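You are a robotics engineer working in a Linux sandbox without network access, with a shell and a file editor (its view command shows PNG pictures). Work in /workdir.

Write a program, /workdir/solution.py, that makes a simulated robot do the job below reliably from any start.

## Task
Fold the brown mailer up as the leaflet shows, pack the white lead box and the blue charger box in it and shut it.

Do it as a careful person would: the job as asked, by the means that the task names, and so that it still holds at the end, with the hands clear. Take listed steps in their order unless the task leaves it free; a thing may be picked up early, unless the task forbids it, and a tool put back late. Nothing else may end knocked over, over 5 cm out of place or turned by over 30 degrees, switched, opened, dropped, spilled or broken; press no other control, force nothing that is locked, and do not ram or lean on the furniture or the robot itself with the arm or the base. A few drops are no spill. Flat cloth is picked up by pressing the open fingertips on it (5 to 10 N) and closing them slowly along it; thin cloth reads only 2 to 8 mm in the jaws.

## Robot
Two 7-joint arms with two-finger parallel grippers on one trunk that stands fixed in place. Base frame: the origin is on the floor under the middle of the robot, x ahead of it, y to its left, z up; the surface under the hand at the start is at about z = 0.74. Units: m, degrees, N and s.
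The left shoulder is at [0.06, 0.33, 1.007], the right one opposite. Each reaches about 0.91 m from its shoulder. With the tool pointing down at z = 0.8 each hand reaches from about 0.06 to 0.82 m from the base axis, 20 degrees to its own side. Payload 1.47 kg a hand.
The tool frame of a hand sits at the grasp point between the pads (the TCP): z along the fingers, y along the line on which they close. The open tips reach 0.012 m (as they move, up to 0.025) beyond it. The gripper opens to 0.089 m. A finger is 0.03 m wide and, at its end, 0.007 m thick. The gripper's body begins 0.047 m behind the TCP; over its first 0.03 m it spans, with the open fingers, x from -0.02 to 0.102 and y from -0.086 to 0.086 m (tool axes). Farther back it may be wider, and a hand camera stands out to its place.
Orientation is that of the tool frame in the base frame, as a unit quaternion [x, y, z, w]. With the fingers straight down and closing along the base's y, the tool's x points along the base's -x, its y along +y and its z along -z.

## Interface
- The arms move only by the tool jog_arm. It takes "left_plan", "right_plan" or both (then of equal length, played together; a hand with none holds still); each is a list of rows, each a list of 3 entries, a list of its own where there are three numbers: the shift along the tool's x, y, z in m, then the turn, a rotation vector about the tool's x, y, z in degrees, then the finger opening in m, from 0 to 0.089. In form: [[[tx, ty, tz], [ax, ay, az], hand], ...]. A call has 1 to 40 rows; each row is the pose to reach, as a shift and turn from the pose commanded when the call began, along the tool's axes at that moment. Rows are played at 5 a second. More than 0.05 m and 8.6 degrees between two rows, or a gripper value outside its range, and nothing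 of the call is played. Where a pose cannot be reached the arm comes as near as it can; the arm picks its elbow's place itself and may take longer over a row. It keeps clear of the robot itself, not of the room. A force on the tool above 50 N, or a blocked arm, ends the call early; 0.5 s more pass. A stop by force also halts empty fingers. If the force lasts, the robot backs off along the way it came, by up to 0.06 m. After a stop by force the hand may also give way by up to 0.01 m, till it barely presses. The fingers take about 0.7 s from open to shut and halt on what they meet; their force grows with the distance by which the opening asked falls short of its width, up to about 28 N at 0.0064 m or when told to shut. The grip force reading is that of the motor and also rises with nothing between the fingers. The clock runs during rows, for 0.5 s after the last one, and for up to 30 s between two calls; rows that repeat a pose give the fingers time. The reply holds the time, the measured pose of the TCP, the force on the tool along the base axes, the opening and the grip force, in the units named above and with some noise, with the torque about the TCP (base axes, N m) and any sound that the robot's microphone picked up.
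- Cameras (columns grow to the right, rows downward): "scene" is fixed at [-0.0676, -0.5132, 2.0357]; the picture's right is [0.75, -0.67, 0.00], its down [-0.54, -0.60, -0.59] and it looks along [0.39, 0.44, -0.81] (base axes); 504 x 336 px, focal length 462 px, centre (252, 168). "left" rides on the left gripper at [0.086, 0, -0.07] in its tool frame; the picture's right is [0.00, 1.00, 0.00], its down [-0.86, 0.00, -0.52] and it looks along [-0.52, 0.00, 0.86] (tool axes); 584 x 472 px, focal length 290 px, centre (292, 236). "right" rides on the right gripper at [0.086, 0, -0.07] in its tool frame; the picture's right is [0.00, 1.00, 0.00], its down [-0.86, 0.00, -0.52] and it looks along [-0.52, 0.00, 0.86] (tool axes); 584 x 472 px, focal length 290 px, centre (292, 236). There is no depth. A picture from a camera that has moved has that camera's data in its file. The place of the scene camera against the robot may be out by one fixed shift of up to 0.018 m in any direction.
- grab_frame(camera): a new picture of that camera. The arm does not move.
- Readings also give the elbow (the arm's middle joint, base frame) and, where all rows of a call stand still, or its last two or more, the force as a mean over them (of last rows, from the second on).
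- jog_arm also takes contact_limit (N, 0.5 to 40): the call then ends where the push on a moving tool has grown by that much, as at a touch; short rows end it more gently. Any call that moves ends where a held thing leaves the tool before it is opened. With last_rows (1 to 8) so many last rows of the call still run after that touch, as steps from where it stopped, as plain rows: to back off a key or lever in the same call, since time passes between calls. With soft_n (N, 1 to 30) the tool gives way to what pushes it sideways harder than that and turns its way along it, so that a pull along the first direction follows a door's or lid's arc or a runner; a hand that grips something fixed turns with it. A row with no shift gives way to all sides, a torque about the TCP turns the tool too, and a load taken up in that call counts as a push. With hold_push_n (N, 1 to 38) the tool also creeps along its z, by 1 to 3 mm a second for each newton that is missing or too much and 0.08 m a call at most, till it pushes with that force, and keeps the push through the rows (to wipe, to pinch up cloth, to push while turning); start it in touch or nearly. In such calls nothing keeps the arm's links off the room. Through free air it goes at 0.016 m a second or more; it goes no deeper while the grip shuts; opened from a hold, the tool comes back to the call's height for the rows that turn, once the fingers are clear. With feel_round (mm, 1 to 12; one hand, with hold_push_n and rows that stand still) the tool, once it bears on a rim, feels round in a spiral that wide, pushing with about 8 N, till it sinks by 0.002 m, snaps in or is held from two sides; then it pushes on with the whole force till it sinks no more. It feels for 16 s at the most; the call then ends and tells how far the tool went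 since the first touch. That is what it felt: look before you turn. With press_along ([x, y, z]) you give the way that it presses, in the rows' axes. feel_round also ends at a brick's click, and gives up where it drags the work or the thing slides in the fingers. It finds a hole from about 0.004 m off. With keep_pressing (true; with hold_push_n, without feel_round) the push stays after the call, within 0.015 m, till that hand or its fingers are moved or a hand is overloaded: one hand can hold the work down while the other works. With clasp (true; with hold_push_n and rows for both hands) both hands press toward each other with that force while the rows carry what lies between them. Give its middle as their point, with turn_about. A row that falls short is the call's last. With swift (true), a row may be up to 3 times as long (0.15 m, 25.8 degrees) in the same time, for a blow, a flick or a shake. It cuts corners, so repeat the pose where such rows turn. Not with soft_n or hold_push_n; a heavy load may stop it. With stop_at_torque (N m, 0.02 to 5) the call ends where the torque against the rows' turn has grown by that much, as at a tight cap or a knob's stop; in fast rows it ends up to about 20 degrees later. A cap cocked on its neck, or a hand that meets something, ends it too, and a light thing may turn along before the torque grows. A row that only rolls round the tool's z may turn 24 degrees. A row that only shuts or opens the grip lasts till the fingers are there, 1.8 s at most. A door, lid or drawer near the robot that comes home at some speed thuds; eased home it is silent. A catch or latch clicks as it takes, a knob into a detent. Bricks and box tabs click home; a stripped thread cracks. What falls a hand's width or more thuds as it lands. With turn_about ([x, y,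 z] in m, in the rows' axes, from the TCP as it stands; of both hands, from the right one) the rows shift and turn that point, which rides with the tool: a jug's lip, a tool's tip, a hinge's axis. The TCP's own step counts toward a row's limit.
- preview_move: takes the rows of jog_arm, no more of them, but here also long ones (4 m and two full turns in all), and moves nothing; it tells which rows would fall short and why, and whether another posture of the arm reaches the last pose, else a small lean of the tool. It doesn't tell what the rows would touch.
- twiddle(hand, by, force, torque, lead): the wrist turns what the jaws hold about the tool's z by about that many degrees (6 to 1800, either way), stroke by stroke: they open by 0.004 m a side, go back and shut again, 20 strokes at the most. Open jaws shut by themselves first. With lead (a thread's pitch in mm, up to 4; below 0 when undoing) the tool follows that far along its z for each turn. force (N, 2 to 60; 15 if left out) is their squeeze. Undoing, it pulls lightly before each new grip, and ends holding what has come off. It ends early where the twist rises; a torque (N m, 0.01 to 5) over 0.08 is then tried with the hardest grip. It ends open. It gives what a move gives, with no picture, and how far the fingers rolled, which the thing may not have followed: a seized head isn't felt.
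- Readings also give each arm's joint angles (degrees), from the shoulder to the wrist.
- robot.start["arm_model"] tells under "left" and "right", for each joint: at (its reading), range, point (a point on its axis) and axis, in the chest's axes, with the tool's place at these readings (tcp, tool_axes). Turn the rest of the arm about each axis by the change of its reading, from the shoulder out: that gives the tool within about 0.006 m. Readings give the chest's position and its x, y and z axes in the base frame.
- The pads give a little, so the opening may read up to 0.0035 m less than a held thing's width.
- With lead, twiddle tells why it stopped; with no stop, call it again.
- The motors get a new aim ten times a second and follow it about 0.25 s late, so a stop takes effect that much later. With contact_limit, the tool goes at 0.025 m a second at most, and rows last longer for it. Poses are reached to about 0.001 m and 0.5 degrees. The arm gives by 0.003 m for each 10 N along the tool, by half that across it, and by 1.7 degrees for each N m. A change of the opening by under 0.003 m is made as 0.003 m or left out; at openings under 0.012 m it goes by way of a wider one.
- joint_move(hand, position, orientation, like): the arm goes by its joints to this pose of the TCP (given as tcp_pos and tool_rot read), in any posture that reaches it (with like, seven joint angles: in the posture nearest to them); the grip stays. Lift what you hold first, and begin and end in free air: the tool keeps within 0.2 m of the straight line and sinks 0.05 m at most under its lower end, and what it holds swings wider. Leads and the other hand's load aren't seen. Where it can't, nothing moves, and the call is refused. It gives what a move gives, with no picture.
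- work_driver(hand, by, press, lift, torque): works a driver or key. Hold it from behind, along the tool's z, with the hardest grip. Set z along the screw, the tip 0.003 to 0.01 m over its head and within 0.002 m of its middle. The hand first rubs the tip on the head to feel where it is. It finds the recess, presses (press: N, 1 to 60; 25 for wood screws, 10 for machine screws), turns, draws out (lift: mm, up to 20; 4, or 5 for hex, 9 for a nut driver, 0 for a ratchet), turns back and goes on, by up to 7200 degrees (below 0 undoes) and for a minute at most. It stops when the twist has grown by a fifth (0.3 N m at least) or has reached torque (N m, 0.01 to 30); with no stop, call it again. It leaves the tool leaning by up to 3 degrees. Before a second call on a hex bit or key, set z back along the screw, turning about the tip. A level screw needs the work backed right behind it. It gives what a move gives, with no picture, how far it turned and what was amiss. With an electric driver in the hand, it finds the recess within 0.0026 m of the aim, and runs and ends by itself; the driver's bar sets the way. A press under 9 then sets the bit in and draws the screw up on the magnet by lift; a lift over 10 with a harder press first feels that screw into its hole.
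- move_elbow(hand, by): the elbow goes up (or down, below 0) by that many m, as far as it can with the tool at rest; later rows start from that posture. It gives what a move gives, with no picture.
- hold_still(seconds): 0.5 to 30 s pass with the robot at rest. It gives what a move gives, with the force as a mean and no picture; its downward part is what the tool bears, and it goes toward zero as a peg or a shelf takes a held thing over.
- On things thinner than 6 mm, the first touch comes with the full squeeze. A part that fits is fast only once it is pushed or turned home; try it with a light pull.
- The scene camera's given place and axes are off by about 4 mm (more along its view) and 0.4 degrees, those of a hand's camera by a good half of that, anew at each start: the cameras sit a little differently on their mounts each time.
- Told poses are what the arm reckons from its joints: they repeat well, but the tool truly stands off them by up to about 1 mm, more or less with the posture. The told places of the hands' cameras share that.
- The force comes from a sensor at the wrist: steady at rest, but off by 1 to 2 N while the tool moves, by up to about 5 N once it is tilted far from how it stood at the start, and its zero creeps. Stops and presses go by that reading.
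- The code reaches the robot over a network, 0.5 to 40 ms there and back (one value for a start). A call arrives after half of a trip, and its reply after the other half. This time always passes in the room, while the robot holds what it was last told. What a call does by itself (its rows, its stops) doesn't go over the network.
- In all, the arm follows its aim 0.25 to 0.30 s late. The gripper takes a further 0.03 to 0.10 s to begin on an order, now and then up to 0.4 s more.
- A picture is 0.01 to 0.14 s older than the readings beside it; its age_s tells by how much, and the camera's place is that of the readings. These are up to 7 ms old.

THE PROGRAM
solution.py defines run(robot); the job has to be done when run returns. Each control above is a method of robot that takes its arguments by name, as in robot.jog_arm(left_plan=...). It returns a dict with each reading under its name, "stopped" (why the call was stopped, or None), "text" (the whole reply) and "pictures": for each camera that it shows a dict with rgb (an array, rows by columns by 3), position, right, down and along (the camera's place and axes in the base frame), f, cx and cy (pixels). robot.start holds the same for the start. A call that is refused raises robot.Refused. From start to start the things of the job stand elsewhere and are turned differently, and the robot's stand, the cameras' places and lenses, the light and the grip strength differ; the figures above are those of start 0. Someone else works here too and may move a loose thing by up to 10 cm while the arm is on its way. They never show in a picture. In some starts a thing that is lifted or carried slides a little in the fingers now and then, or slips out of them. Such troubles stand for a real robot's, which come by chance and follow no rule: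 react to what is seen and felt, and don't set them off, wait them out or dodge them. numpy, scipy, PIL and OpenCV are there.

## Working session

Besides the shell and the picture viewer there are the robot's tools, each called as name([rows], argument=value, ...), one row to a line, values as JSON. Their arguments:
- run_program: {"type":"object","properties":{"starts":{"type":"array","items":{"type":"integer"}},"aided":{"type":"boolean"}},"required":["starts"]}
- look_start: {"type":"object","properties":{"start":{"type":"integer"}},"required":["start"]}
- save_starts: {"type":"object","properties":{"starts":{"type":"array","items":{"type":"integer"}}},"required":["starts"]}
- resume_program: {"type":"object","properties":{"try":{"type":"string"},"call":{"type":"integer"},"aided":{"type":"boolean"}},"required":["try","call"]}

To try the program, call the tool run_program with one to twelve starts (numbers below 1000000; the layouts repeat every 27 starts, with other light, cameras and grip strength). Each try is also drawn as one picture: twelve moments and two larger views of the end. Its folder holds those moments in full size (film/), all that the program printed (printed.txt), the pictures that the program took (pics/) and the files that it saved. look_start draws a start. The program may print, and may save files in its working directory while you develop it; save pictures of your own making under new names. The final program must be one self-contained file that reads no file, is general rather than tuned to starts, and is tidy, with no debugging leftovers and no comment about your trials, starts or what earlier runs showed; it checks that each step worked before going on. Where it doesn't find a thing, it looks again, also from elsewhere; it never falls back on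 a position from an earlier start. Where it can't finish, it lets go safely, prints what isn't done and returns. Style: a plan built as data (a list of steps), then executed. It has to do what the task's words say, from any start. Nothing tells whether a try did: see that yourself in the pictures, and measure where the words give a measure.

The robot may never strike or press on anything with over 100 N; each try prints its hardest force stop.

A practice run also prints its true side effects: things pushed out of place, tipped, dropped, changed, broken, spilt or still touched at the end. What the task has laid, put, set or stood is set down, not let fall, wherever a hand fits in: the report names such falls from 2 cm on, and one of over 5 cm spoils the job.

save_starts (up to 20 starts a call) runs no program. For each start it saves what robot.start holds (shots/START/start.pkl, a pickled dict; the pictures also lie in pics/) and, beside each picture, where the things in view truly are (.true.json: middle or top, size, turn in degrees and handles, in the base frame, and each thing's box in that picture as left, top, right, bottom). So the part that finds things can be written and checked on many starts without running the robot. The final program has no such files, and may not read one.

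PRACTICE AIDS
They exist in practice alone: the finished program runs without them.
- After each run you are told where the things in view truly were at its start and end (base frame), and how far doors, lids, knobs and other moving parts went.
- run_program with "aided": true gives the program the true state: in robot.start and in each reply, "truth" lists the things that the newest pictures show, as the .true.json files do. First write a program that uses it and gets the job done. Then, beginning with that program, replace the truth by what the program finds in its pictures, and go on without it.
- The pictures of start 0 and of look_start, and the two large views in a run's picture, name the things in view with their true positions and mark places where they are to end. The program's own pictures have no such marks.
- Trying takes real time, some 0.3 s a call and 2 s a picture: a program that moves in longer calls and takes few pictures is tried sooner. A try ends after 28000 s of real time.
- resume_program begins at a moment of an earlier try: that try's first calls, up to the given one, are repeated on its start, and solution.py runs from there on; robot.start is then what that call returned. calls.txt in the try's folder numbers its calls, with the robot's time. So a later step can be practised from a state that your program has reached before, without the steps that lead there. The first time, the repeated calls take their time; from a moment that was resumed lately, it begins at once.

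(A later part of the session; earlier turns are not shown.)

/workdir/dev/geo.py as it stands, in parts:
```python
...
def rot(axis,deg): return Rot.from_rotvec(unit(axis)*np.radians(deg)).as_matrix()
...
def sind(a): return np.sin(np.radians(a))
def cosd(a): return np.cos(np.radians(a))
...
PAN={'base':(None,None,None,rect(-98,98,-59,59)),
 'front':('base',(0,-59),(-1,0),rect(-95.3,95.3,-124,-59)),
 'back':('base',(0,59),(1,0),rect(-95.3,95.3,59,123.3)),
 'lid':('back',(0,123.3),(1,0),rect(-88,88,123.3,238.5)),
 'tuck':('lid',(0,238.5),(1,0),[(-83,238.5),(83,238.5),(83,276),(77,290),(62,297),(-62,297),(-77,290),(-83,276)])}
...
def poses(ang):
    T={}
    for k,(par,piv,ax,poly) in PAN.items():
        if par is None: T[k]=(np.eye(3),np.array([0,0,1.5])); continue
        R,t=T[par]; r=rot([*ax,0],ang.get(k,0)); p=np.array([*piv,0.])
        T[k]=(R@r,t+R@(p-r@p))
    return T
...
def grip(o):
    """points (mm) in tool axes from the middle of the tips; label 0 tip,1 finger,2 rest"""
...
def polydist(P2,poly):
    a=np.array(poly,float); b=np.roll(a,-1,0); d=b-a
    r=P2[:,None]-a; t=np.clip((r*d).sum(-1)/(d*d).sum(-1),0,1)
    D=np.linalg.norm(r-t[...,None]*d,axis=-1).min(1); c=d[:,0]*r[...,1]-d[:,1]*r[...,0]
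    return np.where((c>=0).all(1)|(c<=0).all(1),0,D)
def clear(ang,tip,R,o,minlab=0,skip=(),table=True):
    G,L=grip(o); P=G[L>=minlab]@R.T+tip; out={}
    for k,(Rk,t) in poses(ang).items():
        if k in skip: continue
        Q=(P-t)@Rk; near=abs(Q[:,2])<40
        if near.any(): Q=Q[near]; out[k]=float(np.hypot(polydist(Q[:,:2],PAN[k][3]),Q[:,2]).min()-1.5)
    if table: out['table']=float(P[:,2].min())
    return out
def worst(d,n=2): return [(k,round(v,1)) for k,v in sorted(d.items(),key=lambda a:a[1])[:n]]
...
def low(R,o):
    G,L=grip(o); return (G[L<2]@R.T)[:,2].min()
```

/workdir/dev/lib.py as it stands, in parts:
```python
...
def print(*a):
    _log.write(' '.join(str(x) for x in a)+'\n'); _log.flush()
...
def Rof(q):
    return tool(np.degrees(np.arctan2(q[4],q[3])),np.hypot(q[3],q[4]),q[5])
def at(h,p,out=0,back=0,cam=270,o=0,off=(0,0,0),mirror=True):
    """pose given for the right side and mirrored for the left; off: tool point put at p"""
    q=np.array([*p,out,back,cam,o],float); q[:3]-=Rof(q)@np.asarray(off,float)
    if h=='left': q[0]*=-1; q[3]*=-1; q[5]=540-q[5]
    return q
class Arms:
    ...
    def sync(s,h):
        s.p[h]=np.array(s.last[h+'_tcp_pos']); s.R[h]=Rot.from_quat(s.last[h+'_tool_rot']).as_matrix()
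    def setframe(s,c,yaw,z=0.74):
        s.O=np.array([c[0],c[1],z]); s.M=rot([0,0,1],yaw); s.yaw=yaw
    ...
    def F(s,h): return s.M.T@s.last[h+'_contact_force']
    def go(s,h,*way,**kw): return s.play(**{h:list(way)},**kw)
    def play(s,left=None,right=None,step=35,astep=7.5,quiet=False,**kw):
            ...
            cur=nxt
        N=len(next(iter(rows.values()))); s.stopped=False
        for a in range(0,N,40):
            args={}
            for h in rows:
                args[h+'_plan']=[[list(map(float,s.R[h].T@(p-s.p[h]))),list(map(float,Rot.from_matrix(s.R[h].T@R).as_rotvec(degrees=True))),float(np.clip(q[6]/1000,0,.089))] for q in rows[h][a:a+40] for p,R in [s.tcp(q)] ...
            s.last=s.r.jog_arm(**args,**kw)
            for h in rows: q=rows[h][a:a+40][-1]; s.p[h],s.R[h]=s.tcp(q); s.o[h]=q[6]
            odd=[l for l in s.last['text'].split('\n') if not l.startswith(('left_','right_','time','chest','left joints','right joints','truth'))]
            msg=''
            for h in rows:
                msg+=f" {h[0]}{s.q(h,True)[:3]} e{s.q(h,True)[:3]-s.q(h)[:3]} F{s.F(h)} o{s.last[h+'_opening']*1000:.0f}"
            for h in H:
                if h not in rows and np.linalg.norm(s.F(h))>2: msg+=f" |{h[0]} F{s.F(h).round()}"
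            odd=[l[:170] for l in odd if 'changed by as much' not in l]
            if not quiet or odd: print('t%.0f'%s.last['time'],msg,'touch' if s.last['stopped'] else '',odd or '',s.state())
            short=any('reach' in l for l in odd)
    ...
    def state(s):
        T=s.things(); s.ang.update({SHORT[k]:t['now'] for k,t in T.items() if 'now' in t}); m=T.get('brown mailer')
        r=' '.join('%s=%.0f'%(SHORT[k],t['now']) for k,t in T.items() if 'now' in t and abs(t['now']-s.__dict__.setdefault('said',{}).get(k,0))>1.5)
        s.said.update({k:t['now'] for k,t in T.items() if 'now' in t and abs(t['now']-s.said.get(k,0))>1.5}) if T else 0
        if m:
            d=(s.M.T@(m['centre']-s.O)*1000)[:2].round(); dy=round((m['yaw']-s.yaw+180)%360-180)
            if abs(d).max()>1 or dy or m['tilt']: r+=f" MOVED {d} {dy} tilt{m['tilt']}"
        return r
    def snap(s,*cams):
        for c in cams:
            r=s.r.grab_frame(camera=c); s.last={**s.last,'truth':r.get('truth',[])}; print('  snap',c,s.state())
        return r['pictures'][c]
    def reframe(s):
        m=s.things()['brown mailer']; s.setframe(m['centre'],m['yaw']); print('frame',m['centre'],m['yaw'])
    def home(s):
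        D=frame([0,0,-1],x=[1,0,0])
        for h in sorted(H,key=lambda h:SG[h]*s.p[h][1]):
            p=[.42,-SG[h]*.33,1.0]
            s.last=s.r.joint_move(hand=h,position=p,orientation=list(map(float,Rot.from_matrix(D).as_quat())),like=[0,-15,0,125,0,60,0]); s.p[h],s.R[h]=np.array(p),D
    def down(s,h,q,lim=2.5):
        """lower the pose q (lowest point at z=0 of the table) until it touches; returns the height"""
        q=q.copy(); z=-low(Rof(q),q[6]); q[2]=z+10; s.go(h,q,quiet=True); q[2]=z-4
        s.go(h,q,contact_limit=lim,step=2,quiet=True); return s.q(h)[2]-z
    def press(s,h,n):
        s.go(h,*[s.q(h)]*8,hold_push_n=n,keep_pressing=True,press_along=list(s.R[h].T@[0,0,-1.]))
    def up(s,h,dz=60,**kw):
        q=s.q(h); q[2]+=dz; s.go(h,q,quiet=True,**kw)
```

View /workdir/dev/m.png

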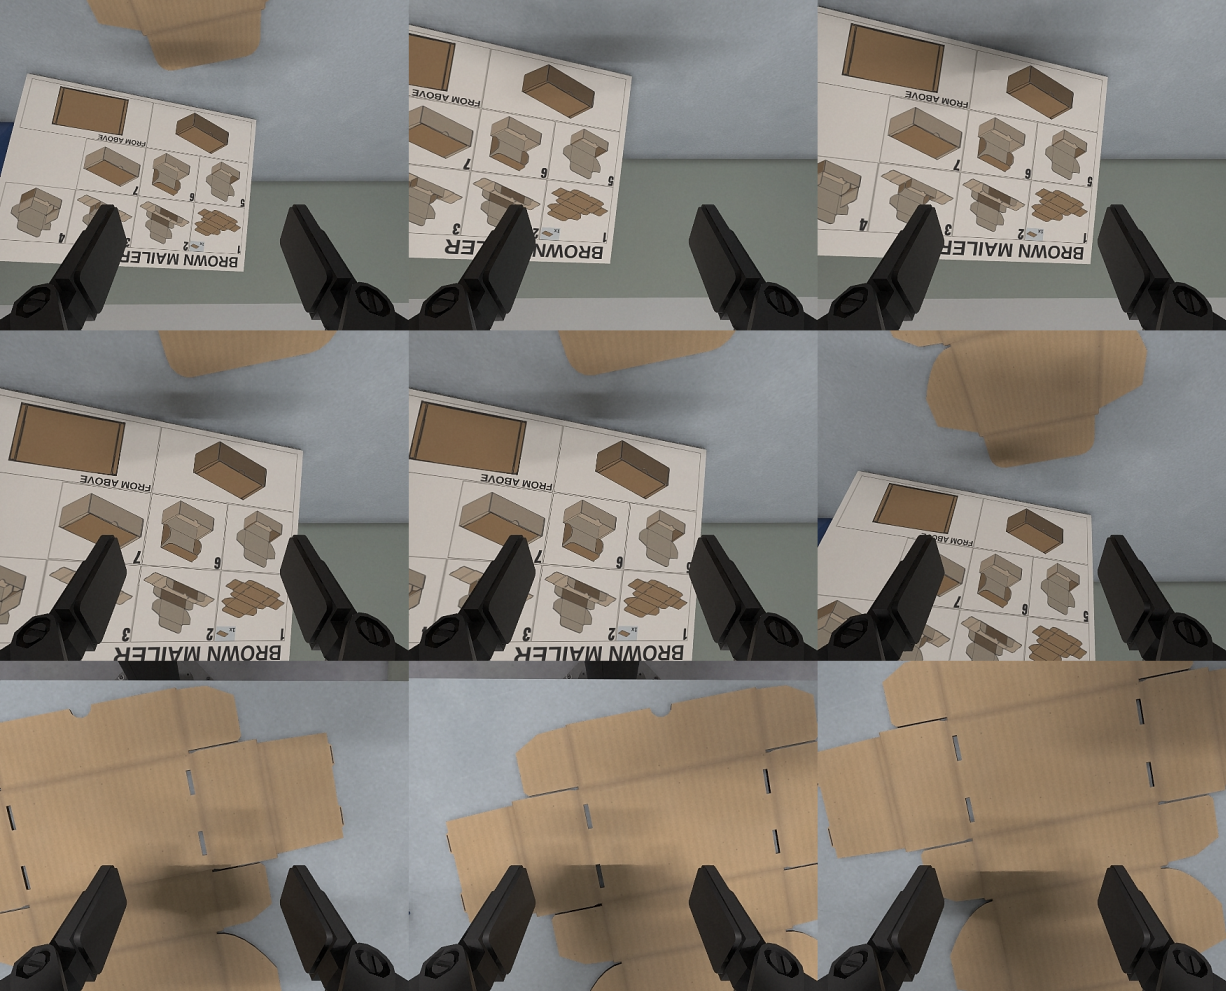

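```bash
cd /workdir; python3 - <<'E'
import re
s=open('dev/lib.py').read()
s=s.replace("('left_','right_','time','chest','left joints','right joints','truth')","('left_','right_','time','chest','left joints','right joints','truth','stops so far')")
open('dev/lib.py','w').write(s)
E
cat > dev/steps.py <<'E'
from lib import *
def dz(q,z): return q+[0,0,z,0,0,0,0]
def drag(A,c1,yaw1,n=12):
    A.reframe(); c0=A.O[:2].copy(); y0=A.yaw
    Q={h:at(h,(135,0,0),out=0,cam=90) for h in H}
    A.play(**{h:[dz(Q[h],40),dz(Q[h],8)] for h in H},quiet=True)
    Q={h:dz(Q[h],-2) for h in H}
    A.play(**{h:[Q[h]] for h in H},step=2)
    W={h:[] for h in H}; O,M=A.O,A.M; c1=np.array(c1)
    for t in np.linspace(0,1,n+1)[1:]:
        sh=M.T@np.r_[(c1-c0)*t,0]*1000; a=(yaw1-y0)*t; Rz=rot([0,0,1],a)
        for h in H: q=Q[h]; W[h].append(np.r_[Rz@q[:3]+sh,(Rz@[*q[3:5],0])[:2],q[5]+a,0])
    A.play(**W); A.setframe(c1,yaw1)
    A.play(**{h:[dz(A.q(h),50)] for h in H}); A.reframe()
def hold(A,h,q,n=30):
    A.go(h,dz(q,60),quiet=True); A.down(h,q); A.press(h,n)
def corner(q):
    """tool-frame offset of the lowest fingertip side"""
    return -low(Rof(q),q[6])
def back_up(A,od=5):
    hold(A,'left',at('left',(45,0,0),out=20,back=0,cam=180))
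    n=np.array([cosd(71),sind(71),0]); E=np.array([108,225,0.])
    def pose(P): 
        q=at('right',P,out=35*sind(71),back=-35*cosd(71),cam=71,off=(-15,0,0)); q[2]+=corner(q); return q
    A.go('right',dz(pose(E+10*n),60),pose(E+10*n+[0,0,12]),quiet=True)
    z=A.down('right',pose(E+10*n)); print('table',z)
    z+=.5
    A.go('right',pose(E+10*n+[0,0,z]),quiet=True)
    A.go('right',pose(E-od*n+[0,0,z]),step=3)
    r=E[1]-59
    for a in range(5,90,10):
        A.go('right',*[pose(np.array([E[0]-od*n[0],59+(r-od*n[1])*cosd(b),z+r*sind(b)-6*min(1,b/40)])) for b in np.linspace(a-10 if a>5 else 0,a,4)[1:]])
    A.snap('scene')
    q=A.q('right'); A.go('right',q+[10,70,0,0,0,0,0],step=10)
    A.snap('scene')
E
cat > dev/ex.py <<'E'
from steps import *
def run(robot):
    A=Arms(robot); A.snap('scene'); A.home(); A.snap('scene')
    drag(A,(.44,0),-90)
    back_up(A)
E
cd dev; python3 - <<'E'
from steps import *
for a,l in ((0,0),(30,15),(60,15),(80,12),(90,12),(100,10)):
    for q in (at('left',(45,0,0),out=20,back=0,cam=180),):
        q=dz(q,3+corner(q)); print_=__builtins__.print
        print_(a,worst(clear({'back':a,'lid':l},q[:3],Rof(q),0,1),3))
E
rm -f log.txt
```

```text
0 [('base', 11.3), ('table', 14.3), ('outerL', 35.6)]
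30 [('base', 11.3), ('table', 14.3), ('outerL', 35.6)]
60 [('base', 11.3), ('table', 14.3), ('outerL', 35.6)]
80 [('base', 11.3), ('table', 14.3), ('back', 17.5)]
90 [('wingL', -1.5), ('lid', -1.4), ('tuck', 0.4)]
100 [('wingL', -1.5), ('lid', -1.4), ('tuck', -1.1)]
```

run_program(starts=[0], aided=true)

```text
start 0: the program ran to its end; ended at 46 s after 29 calls; force stops 0; side effects: mailer is still touched; picture: runs/014_start0/film.png
truly, at the start (base frame, m): brown mailer middle [0.494, 0.072, 0.741], turned -79.0 degrees; white lead box middle [0.563, 0.469, 0.749], turned 119.0 degrees; brown mailer inside top [0.498, 0.073, 0.743], turned -79.0 degrees; blue charger box middle [0.595, -0.254, 0.751], turned 138.0 degrees; brown mailer left inner wall middle [0.455, 0.27, 0.741], turned to 0.0 degrees (shut 90.0, open 0.0); brown mailer left wall top middle [0.461, 0.236, 0.741], turned to 0.0 degrees (shut 90.0, open 0.0); brown mailer left outer wall middle [0.468, 0.2, 0.741], turned to -0.0 degrees (shut 90.0, open 0.0); brown mailer left back ear middle [0.559, 0.208, 0.741], turned to 0.0 degrees (shut 90.0, open 0.0); brown mailer left front ear middle [0.382, 0.173, 0.741], turned to -0.0 degrees (shut 90.0, open 0.0); brown mailer left lid wing middle [0.651, 0.216, 0.741], turned to 0.0 degrees (shut 90.0, open 0.0); brown mailer back wall middle [0.584, 0.09, 0.741], turned to -0.0 degrees (shut 90.0, open 0.0); brown mailer front wall middle [0.404, 0.054, 0.741], turned to 0.0 degrees (shut 90.0, open 0.0); brown mailer lid middle [0.672, 0.107, 0.741], turned to -0.0 degrees (shut 90.0, open 0.0); brown mailer tuck flap middle [0.756, 0.124, 0.741], turned to -0.0 degrees (shut 90.0, open 0.0); brown mailer right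 back ear middle [0.606, -0.03, 0.741], turned to 0.0 degrees (shut 90.0, open 0.0); brown mailer right outer wall middle [0.519, -0.057, 0.741], turned to -0.0 degrees (shut 90.0, open 0.0)
truly, at the end (base frame, m): brown mailer middle [0.457, 0.013, 0.741], turned -87.0 degrees; white lead box middle [0.563, 0.469, 0.749], turned 119.0 degrees; brown mailer inside top [0.461, 0.014, 0.743], turned -87.0 degrees; blue charger box middle [0.595, -0.254, 0.751], turned 138.0 degrees; brown mailer left outer wall middle [0.449, 0.144, 0.741], turned to 0.0 degrees (shut 90.0, open 0.0); brown mailer front wall middle [0.365, 0.008, 0.742], turned to 0.0 degrees (shut 90.0, open 0.0); brown mailer back wall middle [0.548, 0.019, 0.743], turned to 3.2 degrees (shut 90.0, open 0.0); brown mailer left front ear middle [0.36, 0.129, 0.742], turned to 0.0 degrees (shut 90.0, open 0.0); brown mailer left back ear middle [0.54, 0.14, 0.743], turned to 0.0 degrees (shut 90.0, open 0.0); brown mailer left wall top middle [0.447, 0.18, 0.742], turned to 0.1 degrees (shut 90.0, open 0.0); brown mailer left inner wall middle [0.445, 0.215, 0.742], turned to -0.0 degrees (shut 90.0, open 0.0); brown mailer right lid wing middle [0.644, -0.087, 0.748], turned to -0.2 degrees (shut 90.0, open 0.0); brown mailer right outer wall middle [0.464, -0.117, 0.741], turned to -0.0 degrees (shut 90.0, open 0.0); brown mailer right back ear middle [0.554, -0.102, 0.743], turned to 0.0 degrees (shut 90.0, open 0.0); brown mailer lid middle [0.638, 0.024, 0.748], turned to -0.2 degrees (shut 90.0, open 0.0); brown mailer left lid wing middle [0.632, 0.135, 0.748], turned to -0.1 degrees (shut 90.0, open 0.0)
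truly, parts that move: brown mailer left inner wall turns from 90 (shut) to 0 (open) degrees: 0 at the start, 0 to 0 on the way, -0 at the end; brown mailer left wall top turns from 90 (shut) to 0 (open) degrees: 0 at the start, 0 to 0.1 on the way, 0.1 at the end; brown mailer left outer wall turns from 90 (shut) to 0 (open) degrees: -0 at the start, -0 to -0 on the way, 0 at the end; brown mailer left back ear turns from 90 (shut) to 0 (open) degrees: 0 at the start, 0 to 0 on the way, 0 at the end; brown mailer left front ear turns from 90 (shut) to 0 (open) degrees: -0 at the start, -0 to -0 on the way, 0 at the end; brown mailer left lid wing turns from 90 (shut) to 0 (open) degrees: 0 at the start, -0.1 to 0 on the way, -0.1 at the end; brown mailer back wall turns from 90 (shut) to 0 (open) degrees: -0 at the start, -0 to 15.1 on the way, 3.2 at the end; brown mailer front wall turns from 90 (shut) to 0 (open) degrees: 0 at the start, 0 to 0 on the way, 0 at the end
```

```bash
cd /workdir; dev/L
```

```text
/workdir/runs/014_start0/
  snap scene  MOVED [-72. 494.] 11 tilt0
  snap scene  MOVED [-72. 494.] 11 tilt0
frame [0.494, 0.072, 0.741] -79.0
t12  l[-134.9   -0.7    3.1] e[ 0.1 -0.7  5.1] F[-2.6 -3.9 11.4] o0 r[135.2   0.1   2.8] e[0.2 0.1 4.8] F[ 1.8 -4.6  9.9] o0   
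t15  l[-73.1 -37.3   3.3] e[-1.   3.7  5.3] F[-4.8  2.2  9.7] o0 r[191.6 -88.    3. ] e[-1.3  4.5  5. ] F[-1.6  2.8  7.4] o0    MOVED [ 50. -47.] -8 tilt0
t16  l[-135.6   -0.3   48.1] e[-0.6 -0.3  0.1] F[-0.  -0.3  0.4] o0 r[135.3  -0.7  47.7] e[ 0.3 -0.7 -0.3] F[ 0.3 -0.2  0.1] o0    MOVED [-14.  16.] 3 tilt0
frame [0.456, 0.014, 0.742] -87.0
t24  l[-44.7  -0.5   7.8] e[ 0.   0.3 -0.8] F[ -6.5 -11.   30.1] o0   
table -0.7050430370521914
t32  r[114.7 238.6   5.1] e[3.4 4.2 1.9] F[2.2 4.9 0.1] o0 |l F[ -6. -11.  30.]   
t33  r[114.4 236.9  18.3] e[3.1 3.1 1.4] F[2.  3.7 0.2] o0 |l F[ -6. -11.  30.]   wingR=2 back=3 lid=3
t34  r[114.5 232.2  45. ] e[3.2 3.2 1.1] F[2.1 3.7 0.2] o0 |l F[ -6. -11.  30.]   wingR=6 back=9 lid=7
t35  r[114.4 222.2  70.7] e[3.2 2.9 1.1] F[2.3 3.8 0.8] o0 |l F[ -6. -10.  30.]   wingR=10 back=15 lid=12
t37  r[111.8 205.3  92.8] e[ 0.5 -0.  -0.4] F[ 0.6 -0.7  0.3] o0 |l F[ -6. -10.  30.]   wingR=-0 back=3 lid=-0
t39  r[111.8 187.1 114.3] e[ 0.6 -0.1 -0.3] F[ 0.5 -0.8  0.6] o0 |l F[ -6. -10.  30.]   
t40  r[111.6 165.6 132.6] e[ 0.3 -0.1 -0.6] F[ 0.5 -0.7  0.4] o0 |l F[ -6. -10.  29.]   
t41  r[111.4 141.4 146.6] e[ 0.2  0.1 -1.1] F[ 0.7 -0.8  0.4] o0 |l F[ -6. -10.  29.]   
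t42  r[111.6 115.4 156.3] e[ 0.3  0.5 -1.3] F[ 0.4 -0.6  0.6] o0 |l F[ -6. -10.  29.]   
t43  r[111.5  87.4 162.1] e[ 0.2  0.2 -0.5] F[ 0.8 -0.7  0.6] o0 |l F[ -6. -10.  30.]   
  snap scene 
t46  r[122.2 157.6 162.4] e[ 1.   0.4 -0.2] F[ 0.5 -0.8  0.6] o0 |l F[ -6. -10.  29.]   
  snap scene 
```

```bash
cd /workdir; cat > dev/ex.py <<'E'
from steps import *
def run(robot):
    A=Arms(robot); A.snap('scene'); A.reframe()
    n=np.array([cosd(71),sind(71),0]); E=np.array([108,225,0.]); od=6
    def pose(P): 
        q=at('right',P,out=35*sind(71),back=-35*cosd(71),cam=71,off=(-15,0,0)); q[2]+=corner(q); return q
    r=E[1]-59
    def arc(b,od=od): return pose(np.array([E[0]-od*n[0],59+(r-od*n[1])*cosd(b),max(0,r*sind(b)-12)]))
    A.go('right',pose(E+12*n+[0,0,60]),pose(E+12*n+[0,0,1]),quiet=True)
    A.go('right',arc(4),step=5)
    b0=4
    for a in (30,50,70,85):
        A.go('right',*[arc(b) for b in np.arange(b0,a+.1,4)],arc(a),arc(a))
        A.snap('scene')
        b0=a-45 if a>50 else 8
        A.go('right',*[arc(b) for b in np.arange(a,b0-.1,-5)])
        A.snap('scene')
E
```

```text
(no output)
```

resume_program(try="014_start0", call=29, aided=true)

```text
start 0: the program ran to its end; ended at 72 s after 19 calls; force stops 0; side effects: mailer is still touched; mailer right dust is still touched; picture: runs/015_start0/film.png
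truly, at the start (base frame, m): brown mailer middle [0.494, 0.072, 0.741], turned -79.0 degrees; white lead box middle [0.563, 0.469, 0.749], turned 119.0 degrees; brown mailer inside top [0.498, 0.073, 0.743], turned -79.0 degrees; blue charger box middle [0.595, -0.254, 0.751], turned 138.0 degrees; brown mailer left inner wall middle [0.455, 0.27, 0.741], turned to 0.0 degrees (shut 90.0, open 0.0); brown mailer left wall top middle [0.461, 0.236, 0.741], turned to 0.0 degrees (shut 90.0, open 0.0); brown mailer left outer wall middle [0.468, 0.2, 0.741], turned to -0.0 degrees (shut 90.0, open 0.0); brown mailer left back ear middle [0.559, 0.208, 0.741], turned to 0.0 degrees (shut 90.0, open 0.0); brown mailer left front ear middle [0.382, 0.173, 0.741], turned to -0.0 degrees (shut 90.0, open 0.0); brown mailer left lid wing middle [0.651, 0.216, 0.741], turned to 0.0 degrees (shut 90.0, open 0.0); brown mailer back wall middle [0.584, 0.09, 0.741], turned to -0.0 degrees (shut 90.0, open 0.0); brown mailer front wall middle [0.404, 0.054, 0.741], turned to 0.0 degrees (shut 90.0, open 0.0); brown mailer lid middle [0.672, 0.107, 0.741], turned to -0.0 degrees (shut 90.0, open 0.0); brown mailer tuck flap middle [0.756, 0.124, 0.741], turned to -0.0 degrees (shut 90.0, open 0.0); brown mailer right back ear middle [0.606, -0.03, 0.741], turned to 0.0 degrees (shut 90.0, open 0.0); brown mailer right outer wall middle [0.519, -0.057, 0.741], turned to -0.0 degrees (shut 90.0, open 0.0)
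truly, at the end (base frame, m): brown mailer middle [0.456, 0.013, 0.741], turned -87.0 degrees; white lead box middle [0.563, 0.469, 0.749], turned 119.0 degrees; brown mailer inside top [0.46, 0.013, 0.743], turned -87.0 degrees; blue charger box middle [0.595, -0.254, 0.751], turned 138.0 degrees; brown mailer right lid wing middle [0.611, -0.091, 0.825], turned to 2.0 degrees (shut 90.0, open 0.0); brown mailer left outer wall middle [0.45, 0.144, 0.742], turned to 0.0 degrees (shut 90.0, open 0.0); brown mailer back wall middle [0.54, 0.017, 0.763], turned to 41.4 degrees (shut 90.0, open 0.0); brown mailer left back ear middle [0.533, 0.138, 0.762], turned to 0.0 degrees (shut 90.0, open 0.0); brown mailer front wall middle [0.365, 0.008, 0.742], turned to 0.0 degrees (shut 90.0, open 0.0); brown mailer left front ear middle [0.36, 0.13, 0.742], turned to 0.0 degrees (shut 90.0, open 0.0); brown mailer left wall top middle [0.448, 0.18, 0.742], turned to 0.1 degrees (shut 90.0, open 0.0); brown mailer tuck flap middle [0.669, 0.023, 0.883], turned to -0.2 degrees (shut 90.0, open 0.0); brown mailer lid middle [0.606, 0.02, 0.824], turned to 1.8 degrees (shut 90.0, open 0.0); brown mailer right back ear middle [0.545, -0.104, 0.762], turned to 0.0 degrees (shut 90.0, open 0.0); brown mailer left inner wall middle [0.446, 0.215, 0.742], turned to -0.0 degrees (shut 90.0, open 0.0); brown mailer left lid wing middle [0.601, 0.131, 0.824], turned to -0.1 degrees (shut 90.0, open 0.0)
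truly, parts that move: brown mailer left inner wall turns from 90 (shut) to 0 (open) degrees: 0 at the start, 0 to 0 on the way, -0 at the end; brown mailer left wall top turns from 90 (shut) to 0 (open) degrees: 0 at the start, 0 to 0.1 on the way, 0.1 at the end; brown mailer left outer wall turns from 90 (shut) to 0 (open) degrees: -0 at the start, -0 to -0 on the way, 0 at the end; brown mailer left back ear turns from 90 (shut) to 0 (open) degrees: 0 at the start, 0 to 0 on the way, 0 at the end; brown mailer left front ear turns from 90 (shut) to 0 (open) degrees: -0 at the start, -0 to -0 on the way, 0 at the end; brown mailer left lid wing turns from 90 (shut) to 0 (open) degrees: 0 at the start, -0.1 to 0 on the way, -0.1 at the end; brown mailer back wall turns from 90 (shut) to 0 (open) degrees: -0 at the start, -0 to 80.8 on the way, 41.4 at the end; brown mailer front wall turns from 90 (shut) to 0 (open) degrees: 0 at the start, 0 to 0 on the way, 0 at the end
```

```bash
cd /workdir; dev/L
```

```text
/workdir/runs/015_start0/
  snap scene back=3 MOVED [-13. 457.] 3 tilt0
frame [0.457, 0.013, 0.741] -87.0
t49  r[113.4 237.8   6.1] e[2.5 4.7 2.7] F[1.1 5.9 0.7] o0 |l F[ -6. -10.  29.]   
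t51  r[114.  215.6  76.1] e[3.1 3.6 1.6] F[2.4 4.3 1.5] o0 |l F[ -6. -10.  30.]   wingR=8 back=21 lid=12
  snap scene 
t53  r[113.9 235.3  22.8] e[2.9 4.2 2.5] F[1.9 5.4 1.5] o0 |l F[ -6. -10.  29.]   wingR=0 back=8 lid=3
  snap scene 
t56  r[114.  179.1 120.3] e[3.  2.9 1.7] F[2.8 2.9 2.1] o0 |l F[ -6. -10.  29.]   wingR=9 back=41 lid=13
  snap scene 
t58  r[113.4 235.4  22.6] e[2.4 4.3 2.3] F[1.4 5.5 2.1] o0 |l F[ -6. -10.  30.]   wingR=-1 back=11 lid=-1
  snap scene 
t63  r[110.7 128.1 147.3] e[-0.2  0.1 -0.2] F[0.2 0.7 0.9] o0 |l F[-5. -9. 29.]   wingR=8 back=64 lid=10
  snap scene 
t65  r[110.9 219.1  61.4] e[-0.1  0.6 -0.2] F[1.1 0.8 1.4] o0 |l F[-5. -9. 29.]   wingR=2 back=28 lid=1
  snap scene 
t69  r[110.7  87.1 156.5] e[-0.3 -0.1 -0.3] F[0.5 0.4 1.4] o0 |l F[-5. -9. 29.]   wingR=6 back=81 lid=8
  snap scene 
t72  r[110.7 196.4  97.5] e[-0.3  0.4 -0.7] F[ 0.8 -0.3  0.8] o0 |l F[-5. -9. 29.]   wingR=2 back=41 lid=2
  snap scene 
```

```bash
cd /workdir; cat > dev/ex.py <<'E'
from steps import *
def run(robot):
    A=Arms(robot); A.snap('scene'); A.reframe()
    n=np.array([cosd(71),sind(71),0]); E=np.array([108,225,0.]); od=6
    def pose(P): 
        q=at('right',P,out=35*sind(71),back=-35*cosd(71),cam=71,off=(-15,0,0)); q[2]+=corner(q); return q
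    r=E[1]-59
    def arc(b,od=od): return pose(np.array([E[0]-od*n[0],59+(r-od*n[1])*cosd(b),max(0,r*sind(b)-12)]))
    def wait(t):
        A.last=robot.hold_still(seconds=t); A.state(); print('wait',t,A.F('right'),{k:A.ang[k] for k in ('back','lid')})
    A.go('right',arc(35,-20),arc(20,-20)); wait(1); wait(10)
    A.go('right',arc(20),*[arc(b) for b in np.arange(25,86,5)]); wait(1); wait(5); wait(25)
    A.go('right',*[arc(b) for b in np.arange(85,19,-5)]); wait(1); wait(10);wait(20)
    A.up('left',80)
    hold(A,'left',at('left',(200,0,0),out=10,back=0,cam=90))
    for a in (100,115,130):
        A.go('right',*[arc(b) for b in np.arange(20,90.1,5)],*[pose(np.array([E[0]-2,59+160*cosd(b),160*sind(b)-12-(b-90)*.4])) for b in np.arange(95,a+.1,5)]); wait(1)
        A.go('right',*[pose(np.array([E[0]-2,59+160*cosd(b),160*sind(b)-12-(b-90)*.4])) for b in np.arange(a,94,-5)],*[arc(b) for b in np.arange(90,19,-5)]); wait(1)
E
```

```text
(no output)
```

resume_program(try="015_start0", call=48, aided=true)

```text
start 0: the program ran to its end; ended at 203 s after 29 calls; force stops 1, the hardest at 62 N; side effects: mailer left inner is still touched; picture: runs/016_start0/film.png
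truly, at the start (base frame, m): brown mailer middle [0.494, 0.072, 0.741], turned -79.0 degrees; white lead box middle [0.563, 0.469, 0.749], turned 119.0 degrees; brown mailer inside top [0.498, 0.073, 0.743], turned -79.0 degrees; blue charger box middle [0.595, -0.254, 0.751], turned 138.0 degrees; brown mailer left inner wall middle [0.455, 0.27, 0.741], turned to 0.0 degrees (shut 90.0, open 0.0); brown mailer left wall top middle [0.461, 0.236, 0.741], turned to 0.0 degrees (shut 90.0, open 0.0); brown mailer left outer wall middle [0.468, 0.2, 0.741], turned to -0.0 degrees (shut 90.0, open 0.0); brown mailer left back ear middle [0.559, 0.208, 0.741], turned to 0.0 degrees (shut 90.0, open 0.0); brown mailer left front ear middle [0.382, 0.173, 0.741], turned to -0.0 degrees (shut 90.0, open 0.0); brown mailer left lid wing middle [0.651, 0.216, 0.741], turned to 0.0 degrees (shut 90.0, open 0.0); brown mailer back wall middle [0.584, 0.09, 0.741], turned to -0.0 degrees (shut 90.0, open 0.0); brown mailer front wall middle [0.404, 0.054, 0.741], turned to 0.0 degrees (shut 90.0, open 0.0); brown mailer lid middle [0.672, 0.107, 0.741], turned to -0.0 degrees (shut 90.0, open 0.0); brown mailer tuck flap middle [0.756, 0.124, 0.741], turned to -0.0 degrees (shut 90.0, open 0.0); brown mailer right back ear middle [0.606, -0.03, 0.741], turned to 0.0 degrees (shut 90.0, open 0.0); brown mailer right outer wall middle [0.519, -0.057, 0.741], turned to -0.0 degrees (shut 90.0, open 0.0)
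truly, at the end (base frame, m): brown mailer middle [0.457, 0.013, 0.742], turned -88.0 degrees; white lead box middle [0.563, 0.469, 0.749], turned 119.0 degrees; brown mailer inside top [0.461, 0.013, 0.743], turned -88.0 degrees; blue charger box middle [0.595, -0.254, 0.751], turned 138.0 degrees; brown mailer left inner wall middle [0.448, 0.215, 0.741], turned to 0.3 degrees (shut 90.0, open 0.0); brown mailer left wall top middle [0.45, 0.18, 0.741], turned to -0.3 degrees (shut 90.0, open 0.0); brown mailer left outer wall middle [0.451, 0.144, 0.742], turned to 0.0 degrees (shut 90.0, open 0.0); brown mailer left back ear middle [0.522, 0.137, 0.771], turned to -0.5 degrees (shut 90.0, open 0.0); brown mailer left front ear middle [0.362, 0.13, 0.742], turned to 0.4 degrees (shut 90.0, open 0.0); brown mailer right lid wing middle [0.563, -0.094, 0.857], turned to 1.5 degrees (shut 90.0, open 0.0); brown mailer right back ear middle [0.533, -0.105, 0.771], turned to -0.5 degrees (shut 90.0, open 0.0); brown mailer left lid wing middle [0.554, 0.128, 0.857], turned to -0.1 degrees (shut 90.0, open 0.0); brown mailer lid middle [0.559, 0.017, 0.856], turned to 1.2 degrees (shut 90.0, open 0.0); brown mailer back wall middle [0.528, 0.016, 0.772], turned to 69.0 degrees (shut 90.0, open 0.0); brown mailer tuck flap middle [0.588, 0.019, 0.937], turned to -0.2 degrees (shut 90.0, open 0.0); brown mailer front wall middle [0.366, 0.009, 0.742], turned to 0.0 degrees (shut 90.0, open 0.0)
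truly, parts that move: brown mailer left inner wall turns from 90 (shut) to 0 (open) degrees: 0 at the start, 0 to 0.3 on the way, 0.3 at the end; brown mailer left wall top turns from 90 (shut) to 0 (open) degrees: 0 at the start, -0.3 to 0.1 on the way, -0.3 at the end; brown mailer left outer wall turns from 90 (shut) to 0 (open) degrees: -0 at the start, -0 to -0 on the way, 0 at the end; brown mailer left back ear turns from 90 (shut) to 0 (open) degrees: 0 at the start, -0.5 to 0 on the way, -0.5 at the end; brown mailer left front ear turns from 90 (shut) to 0 (open) degrees: -0 at the start, -0 to 0.4 on the way, 0.4 at the end; brown mailer left lid wing turns from 90 (shut) to 0 (open) degrees: 0 at the start, -0.1 to 0 on the way, -0.1 at the end; brown mailer back wall turns from 90 (shut) to 0 (open) degrees: -0 at the start, -0 to 82.5 on the way, 69 at the end; brown mailer front wall turns from 90 (shut) to 0 (open) degrees: 0 at the start, 0 to 0 on the way, 0 at the end
```

```bash
cd /workdir; dev/L; tail -3 runs/015_start0/calls.txt
```

```text
/workdir/runs/016_start0/
  snap scene wingR=2 back=41 lid=2 MOVED [-13. 456.] 3 tilt0
frame [0.456, 0.013, 0.741] -87.0
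t73  r[118.8 247.   48.5] e[-0.6  0.1  0.3] F[ 0.7 -0.4  0.6] o0 |l F[-5. -9. 29.]   back=33
wait 1 [ 0.8 -0.7  0.7] {'back': 33.2, 'lid': 0.6}
wait 10 [ 0.6 -0.9  0.8] {'back': 33.2, 'lid': 0.6}
t89  r[111.   86.7 157.5] e[ 0.1 -0.5  0.7] F[0.5 0.5 0.4] o0 |l F[-5. -8. 28.]   wingR=4 back=82 lid=6
wait 1 [0.3 0.4 0.4] {'back': 82.3, 'lid': 6.2}
wait 5 [0.8 0.2 0.6] {'back': 82.3, 'lid': 6.2}
wait 25 [1.3 0.3 0.7] {'back': 82.3, 'lid': 6.2}
t125  r[110.7 223.4  48.6] e[-0.3 -0.5  0.4] F[ 0.4 -1.   0.7] o0 |l F[-4. -8. 31.]   wingR=1 back=42 lid=1
wait 1 [ 0.5 -0.8  0.6] {'back': 41.5, 'lid': 0.7}
wait 10 [ 0.5 -0.9  0.7] {'back': 41.5, 'lid': 0.7}
wait 20 [ 0.5 -0.9  0.8] {'back': 41.5, 'lid': 0.7}
t163  l[-200.6   -1.1    3.7] e[-0.6 -1.1 -7.3] F[-0.8  0.3  1.6] o0 touch ['stopped in row 2 (left hand): the force on the tool passed its limit at 62 N (the readings are from after the stop); the commanded pose is now the measured one'] 
t166  l[-200.5   -1.1    2.7] e[-0.1  0.  -1. ] F[ -3.  -12.1  30.3] o0   
t170  r[111.   44.9 145.6] e[ 0.1 -0.5  0.6] F[0.4 0.2 1.6] o0 |l F[ -3. -12.  30.]   wingR=5 lid=6
wait 1 [0.4 0.1 1.4] {'back': 41.2, 'lid': 6.0}
t176  r[111.2 223.3  48.6] e[ 0.3 -0.5  0.4] F[ 0.7 -0.5  0.7] o0 |l F[ -3. -12.  30.]   wingR=1 lid=1 back=47
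wait 1 [ 0.5 -0.5  0.7] {'back': 47.1, 'lid': 0.8}
t182  r[110.7   4.6 127.3] e[-0.2 -1.   0.9] F[0.2 0.2 1.3] o0 |l F[ -3. -12.  30.]   wingR=4 lid=5
wait 1 [ 0.2 -0.   1.3] {'back': 47.1, 'lid': 5.2}
t188  r[111.2 222.8  48.6] e[ 0.2 -1.   0.4] F[ 0.2 -1.   1.1] o0 |l F[ -3. -12.  30.]   wingR=2 lid=1 back=57 MOVED [0. 1.] -1 tilt0
wait 1 [ 0.4 -0.9  0.8] {'back': 56.9, 'lid': 1.0}
t194  r[110.5 -30.2  99. ] e[-0.4 -0.6  1. ] F[1.  0.4 1.3] o0 |l F[ -3. -12.  30.]   wingR=4 lid=6 MOVED [0. 1.] -1 tilt0
wait 1 [ 0.2 -0.3  1.5] {'back': 56.9, 'lid': 6.1}
t201  r[110.5 223.2  48.9] e[-0.5 -0.7  0.7] F[ 0.5 -0.7  1. ] o0 |l F[ -3. -12.  30.]   wingR=2 lid=1 back=69 MOVED [0. 1.] -1 tilt0
wait 1 [ 0.5 -0.8  0.9] {'back': 69.0, 'lid': 1.2}
46 69.4 s grab_frame
47 72.1 s jog_arm
48 72.2 s grab_frame
```

```bash
cd /workdir; python3 - <<'E'
s=open('dev/lib.py').read()
s=s.replace("""        q=s.q(h); q[2]+=dz; s.go(h,q,quiet=True,**kw)""","""        q=s.q(h); q[2]+=dz; s.go(h,q,q,quiet=True,**kw); s.sync(h)""")
s+='''    def wait(s,t,*keys,h='right'):
        s.last=s.r.hold_still(seconds=t); s.state(); print('  wait',t,s.F(h),{k:s.ang.get(k) for k in keys})
'''
open('dev/lib.py','w').write(s)
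s=open('dev/steps.py').read()
s+='''
def touch(ang,k,q,side=-1,gap=0):
    """shift pose q along the normal of panel k until the fingers just touch its face (side -1: outer face)"""
    R,t=poses(ang)[k]; G,L=grip(q[6]); Q=(G[L<2]@Rof(q).T+q[:3]-t)@R
    m=polydist(Q[:,:2],PAN[k][3])<1.
    if not m.any(): return q
    d=(Q[m,2]*side).min()-1.5-gap
    return q-np.r_[R[:,2]*side*d,0,0,0,0]
'''
open('dev/steps.py','w').write(s)
E
cat runs/014_start0/calls.txt | head -16
cat > dev/ex.py <<'E'
from steps import *
def run(robot):
    A=Arms(robot); A.snap('scene'); A.reframe()
    def pose(v,z):
        q=at('right',(45,v,z),out=15,cam=180,off=(0,6,0)); q[2]+=corner(q); return q
    print(Rof(pose(0,0))[:,1])
    def arc(b,od,below): return pose(-59-(65-od)*cosd(b),max(.3,65*sind(b)-below))
    A.go('right',arc(0,-8,0)+[0,0,60,0,0,0,0],quiet=True)
    z=A.down('right',arc(0,-8,0)); print(z); A.O[2]+=z/1000
    A.go('right',arc(0,-8,0),quiet=True)
    A.go('right',arc(0,9,0),*[arc(b,9,0) for b in range(3,31,3)],step=4); A.wait(.5,'front')
    A.go('right',arc(30,-10,0),arc(0,-10,0)); A.wait(.5,'front')
    def push(b):
        if b<60: return arc(b,6,12)
        q=pose(-59-52*cosd(b),52*sind(b)-4); return touch({'front':b},'front',touch({'front':b},'front',q))
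    def cycle(a,t):
        A.go('right',*[push(b) for b in np.arange(a%10+10,a+.1,10)],push(a)); A.wait(.5,'front')
        if t: A.wait(2,'front');A.wait(5,'front'); A.wait(t,'front')
        A.go('right',*[push(b) for b in np.arange(a,9,-10)]); A.wait(.5,'front')
    A.go('right',push(5),step=5)
    cycle(85,0); cycle(85,0); cycle(85,0); cycle(85,20)
    A.up('left',80); hold(A,'left',at('left',(200,0,0),out=10,back=0,cam=90))
    for a in (120,140,150,160): cycle(a,0)
    cycle(160,20)
E
```

```text
1 0.1 s grab_frame
2 3.6 s joint_move
3 7.3 s joint_move
4 7.3 s grab_frame
5 10.5 s jog_arm
6 12.1 s jog_arm
7 15.1 s jog_arm
8 16.0 s jog_arm
9 19.0 s jog_arm
10 20.0 s jog_arm
11 21.6 s jog_arm
12 23.7 s jog_arm
13 26.5 s jog_arm
14 27.2 s jog_arm
15 29.4 s jog_arm
16 30.2 s jog_arm
```

resume_program(try="014_start0", call=12, aided=true)

```text
start 0: the program ran to its end; ended at 179 s after 57 calls; force stops 0; side effects: mailer left inner is still touched; picture: runs/017_start0/film.png
truly, at the start (base frame, m): brown mailer middle [0.494, 0.072, 0.741], turned -79.0 degrees; white lead box middle [0.563, 0.469, 0.749], turned 119.0 degrees; brown mailer inside top [0.498, 0.073, 0.743], turned -79.0 degrees; blue charger box middle [0.595, -0.254, 0.751], turned 138.0 degrees; brown mailer left inner wall middle [0.455, 0.27, 0.741], turned to 0.0 degrees (shut 90.0, open 0.0); brown mailer left wall top middle [0.461, 0.236, 0.741], turned to 0.0 degrees (shut 90.0, open 0.0); brown mailer left outer wall middle [0.468, 0.2, 0.741], turned to -0.0 degrees (shut 90.0, open 0.0); brown mailer left back ear middle [0.559, 0.208, 0.741], turned to 0.0 degrees (shut 90.0, open 0.0); brown mailer left front ear middle [0.382, 0.173, 0.741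], turned to -0.0 degrees (shut 90.0, open 0.0); brown mailer left lid wing middle [0.651, 0.216, 0.741], turned to 0.0 degrees (shut 90.0, open 0.0); brown mailer back wall middle [0.584, 0.09, 0.741], turned to -0.0 degrees (shut 90.0, open 0.0); brown mailer front wall middle [0.404, 0.054, 0.741], turned to 0.0 degrees (shut 90.0, open 0.0); brown mailer lid middle [0.672, 0.107, 0.741], turned to -0.0 degrees (shut 90.0, open 0.0); brown mailer tuck flap middle [0.756, 0.124, 0.741], turned to -0.0 degrees (shut 90.0, open 0.0); brown mailer right back ear middle [0.606, -0.03, 0.741], turned to 0.0 degrees (shut 90.0, open 0.0); brown mailer right outer wall middle [0.519, -0.057, 0.741], turned to -0.0 degrees (shut 90.0, open 0.0)
truly, at the end (base frame, m): brown mailer middle [0.464, 0.013, 0.742], turned -85.0 degrees; white lead box middle [0.563, 0.469, 0.749], turned 119.0 degrees; brown mailer inside top [0.468, 0.013, 0.743], turned -85.0 degrees; blue charger box middle [0.595, -0.254, 0.751], turned 138.0 degrees; brown mailer left inner wall middle [0.445, 0.214, 0.741], turned to 0.2 degrees (shut 90.0, open 0.0); brown mailer left wall top middle [0.449, 0.179, 0.741], turned to -0.2 degrees (shut 90.0, open 0.0); brown mailer front wall middle [0.373, 0.005, 0.742], turned to -0.0 degrees (shut 90.0, open 0.0); brown mailer left outer wall middle [0.452, 0.144, 0.741], turned to -0.0 degrees (shut 90.0, open 0.0); brown mailer right front ear middle [0.385, -0.116, 0.742], turned to 0.0 degrees (shut 90.0, open 0.0); brown mailer left back ear middle [0.543, 0.142, 0.742], turned to 0.0 degrees (shut 90.0, open 0.0); brown mailer left front ear middle [0.363, 0.126, 0.742], turned to 0.0 degrees (shut 90.0, open 0.0); brown mailer right outer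 wall middle [0.476, -0.117, 0.742], turned to -0.0 degrees (shut 90.0, open 0.0); brown mailer right wall top middle [0.479, -0.153, 0.742], turned to 0.1 degrees (shut 90.0, open 0.0); brown mailer left lid wing middle [0.635, 0.14, 0.742], turned to 0.0 degrees (shut 90.0, open 0.0); brown mailer right inner wall middle [0.482, -0.188, 0.742], turned to -0.0 degrees (shut 90.0, open 0.0); brown mailer back wall middle [0.555, 0.021, 0.741], turned to 0.0 degrees (shut 90.0, open 0.0)
truly, parts that move: brown mailer left inner wall turns from 90 (shut) to 0 (open) degrees: 0 at the start, 0 to 0.2 on the way, 0.2 at the end; brown mailer left wall top turns from 90 (shut) to 0 (open) degrees: 0 at the start, -0.2 to 0.1 on the way, -0.2 at the end; brown mailer left outer wall turns from 90 (shut) to 0 (open) degrees: -0 at the start, -0 to -0 on the way, -0 at the end; brown mailer left back ear turns from 90 (shut) to 0 (open) degrees: 0 at the start, 0 to 0 on the way, 0 at the end; brown mailer left front ear turns from 90 (shut) to 0 (open) degrees: -0 at the start, -0 to -0 on the way, 0 at the end; brown mailer left lid wing turns from 90 (shut) to 0 (open) degrees: 0 at the start, 0 to 0 on the way, 0 at the end; brown mailer back wall turns from 90 (shut) to 0 (open) degrees: -0 at the start, -0 to -0 on the way, 0 at the end; brown mailer front wall turns from 90 (shut) to 0 (open) degrees: 0 at the start, 0 to 0.6 on the way, -0 at the end
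```

```bash
cd /workdir; dev/L | cut -c1-170
```

```text
/workdir/runs/017_start0/
  snap scene  MOVED [-14. 456.] 3 tilt0
frame [0.456, 0.014, 0.741] -87.0
[ 0.  1. -0.]
-4.0000000000000036
t35  r[  45.5 -112.6   36.5] e[0.5 0.9 0.1] F[ 0.1 -0.6  0.3] o0 |l F[-4. -7. 29.]    MOVED [1. 6.] 2 tilt0
  wait 0.5 [ 0.2 -0.1  0.3] {'front': 0.3}
t37  r[  45.2 -140.     4.2] e[0.2 0.  0. ] F[ 0.4 -0.3  0.3] o0 |l F[-5. -5. 29.]    MOVED [1. 6.] 2 tilt0
  wait 0.5 [ 0.4 -0.2  0.4] {'front': 0.3}
t40  r[  45.6 -123.     3.6] e[ 0.6  0.8 -0.6] F[ 0.4 -1.   0.5] o0 |l F[-4. -6. 29.]    MOVED [1. 6.] 2 tilt0
t42  r[ 45.4 -78.2  50.7] e[ 0.4  0.5 -0.2] F[ 0.1 -0.3  0.3] o0 |l F[-4. -5. 28.]    MOVED [1. 6.] 2 tilt0
  wait 0.5 [ 0.2 -0.3  0.3] {'front': 0.5}
t45  r[  45.8 -121.9    8.2] e[ 0.8  0.1 -0.5] F[ 0.8 -1.1  0. ] o0 |l F[-4. -6. 29.]    MOVED [1. 7.] 2 tilt0
  wait 0.5 [ 0.8 -1.7  0.1] {'front': 0.1}
t49  r[ 45.7 -77.8  50.7] e[ 0.7  0.9 -0.2] F[ 0.4 -0.4  0.2] o0 |l F[-5. -6. 31.]    MOVED [1. 7.] 2 tilt0
  wait 0.5 [ 0.2 -0.4  0.3] {'front': 0.6}
t52  r[  45.8 -121.8    8.6] e[ 0.8  0.2 -0.1] F[ 0.4 -0.2  0.6] o0 |l F[-5. -6. 30.]    MOVED [1. 7.] 2 tilt0
  wait 0.5 [ 0.6 -0.3  0.4] {'front': 0.5}
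t56  r[ 45.6 -77.9  50.5] e[ 0.6  0.8 -0.4] F[ 0.3 -0.3  0.6] o0 |l F[-5. -6. 31.]    MOVED [1. 7.] 2 tilt0
  wait 0.5 [ 0.3 -0.4  0.4] {'front': 0.5}
t59  r[  45.8 -122.     8.6] e[ 0.8 -0.  -0.1] F[-0.  -0.7  0.8] o0 |l F[-5. -6. 30.]    MOVED [1. 7.] 2 tilt0
  wait 0.5 [-0.1 -1.5  0.3] {'front': 0.0}
t62  r[ 45.9 -78.3  50.3] e[ 0.9  0.4 -0.6] F[ 0.2 -0.5  0.2] o0 |l F[-5. -6. 30.]    MOVED [1. 7.] 2 tilt0
  wait 0.5 [ 0.4 -0.3  0.5] {'front': 0.4}
  wait 2 [ 0.1 -0.3  0.5] {'front': 0.4}
  wait 5 [ 0.3 -0.5  0.6] {'front': 0.4}
  wait 20 [ 0.2 -0.4  0.6] {'front': 0.4}
t94  r[  45.2 -121.8    8.4] e[ 0.2  0.2 -0.3] F[ 0.3 -0.1  0.5] o0 |l F[-4. -5. 29.]    MOVED [1. 7.] 2 tilt0
  wait 0.5 [ 0.3 -0.4  0.5] {'front': 0.2}
t104  l[-200.3    1.1    6.7] e[-0.   0.  -1.2] F[ -4.3 -11.   29.9] o0    MOVED [1. 7.] 2 tilt0
t107  r[ 45.8 -41.9  47. ] e[ 0.8  0.8 -0. ] F[ 0.2 -0.3  0.7] o0 |l F[ -4. -11.  30.]    MOVED [1. 8.] 2 tilt0
  wait 0.5 [ 0.2 -0.4  0.7] {'front': -0.0}
t111  r[  46.5 -123.6    3.6] e[ 1.5 -0.5 -0.6] F[ 0.1 -0.3  0.5] o0 |l F[ -4. -11.  30.]    MOVED [1. 8.] 2 tilt0
  wait 0.5 [ 0.3 -0.   0.4] {'front': -0.0}
t116  r[ 46.4 -28.5  37.5] e[ 1.4  0.3 -0.2] F[ 0.2 -0.5  0.4] o0 |l F[ -4. -11.  30.]    MOVED [1. 8.] 2 tilt0
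  wait 0.5 [ 0.4 -0.3  0.5] {'front': -0.0}
t120  r[  46.  -122.9    3.7] e[ 1.   0.2 -0.5] F[ 0.2 -0.2  0.4] o0 |l F[ -4. -11.  30.]    MOVED [1. 8.] 2 tilt0
  wait 0.5 [-0.  -0.2  0.4] {'front': -0.0}
t125  r[ 46.  -22.5  30.9] e[ 1.   0.6 -0.4] F[ 0.4 -0.2  0.5] o0 |l F[ -4. -11.  30.]    MOVED [1. 8.] 2 tilt0
  wait 0.5 [ 0.2 -0.2  0.4] {'front': -0.0}
t130  r[  46.4 -122.9    3.6] e[ 1.4  0.2 -0.6] F[ 0.2 -0.3  0.6] o0 |l F[ -4. -11.  30.]    MOVED [1. 8.] 2 tilt0
  wait 0.5 [ 0.3 -0.1  0.6] {'front': -0.0}
t135  r[ 46.2 -17.9  23.7] e[ 1.2  0.5 -0.2] F[ 0.3 -0.2  0.6] o0 |l F[ -4. -10.  30.]    MOVED [1. 8.] 2 tilt0
  wait 0.5 [ 0.2 -0.1  0.4] {'front': -0.0}
t140  r[  46.4 -123.5    3.5] e[ 1.4 -0.4 -0.7] F[ 0.3 -0.1  0.5] o0 |l F[ -4. -10.  30.]    MOVED [1. 8.] 2 tilt0
  wait 0.5 [ 0.2 -0.3  0.5] {'front': -0.0}
t145  r[ 46.  -17.4  23.8] e[ 1.   1.1 -0.1] F[ 0.2 -0.4  0.5] o0 |l F[ -4. -10.  30.]    MOVED [1. 8.] 2 tilt0
  wait 0.5 [ 0.2 -0.3  0.4] {'front': -0.0}
  wait 2 [ 0.2 -0.4  0.3] {'front': -0.0}
  wait 5 [ 0.3 -0.4  0.2] {'front': -0.0}
  wait 20 [ 0.2 -0.3  0.6] {'front': -0.0}
t178  r[  46.4 -123.4    3.6] e[ 1.4 -0.3 -0.6] F[ 0.3 -0.2  0.6] o0 |l F[ -4. -10.  29.]    MOVED [1. 8.] 2 tilt0
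  wait 0.5 [ 0.2 -0.3  0.6] {'front': -0.0}
```

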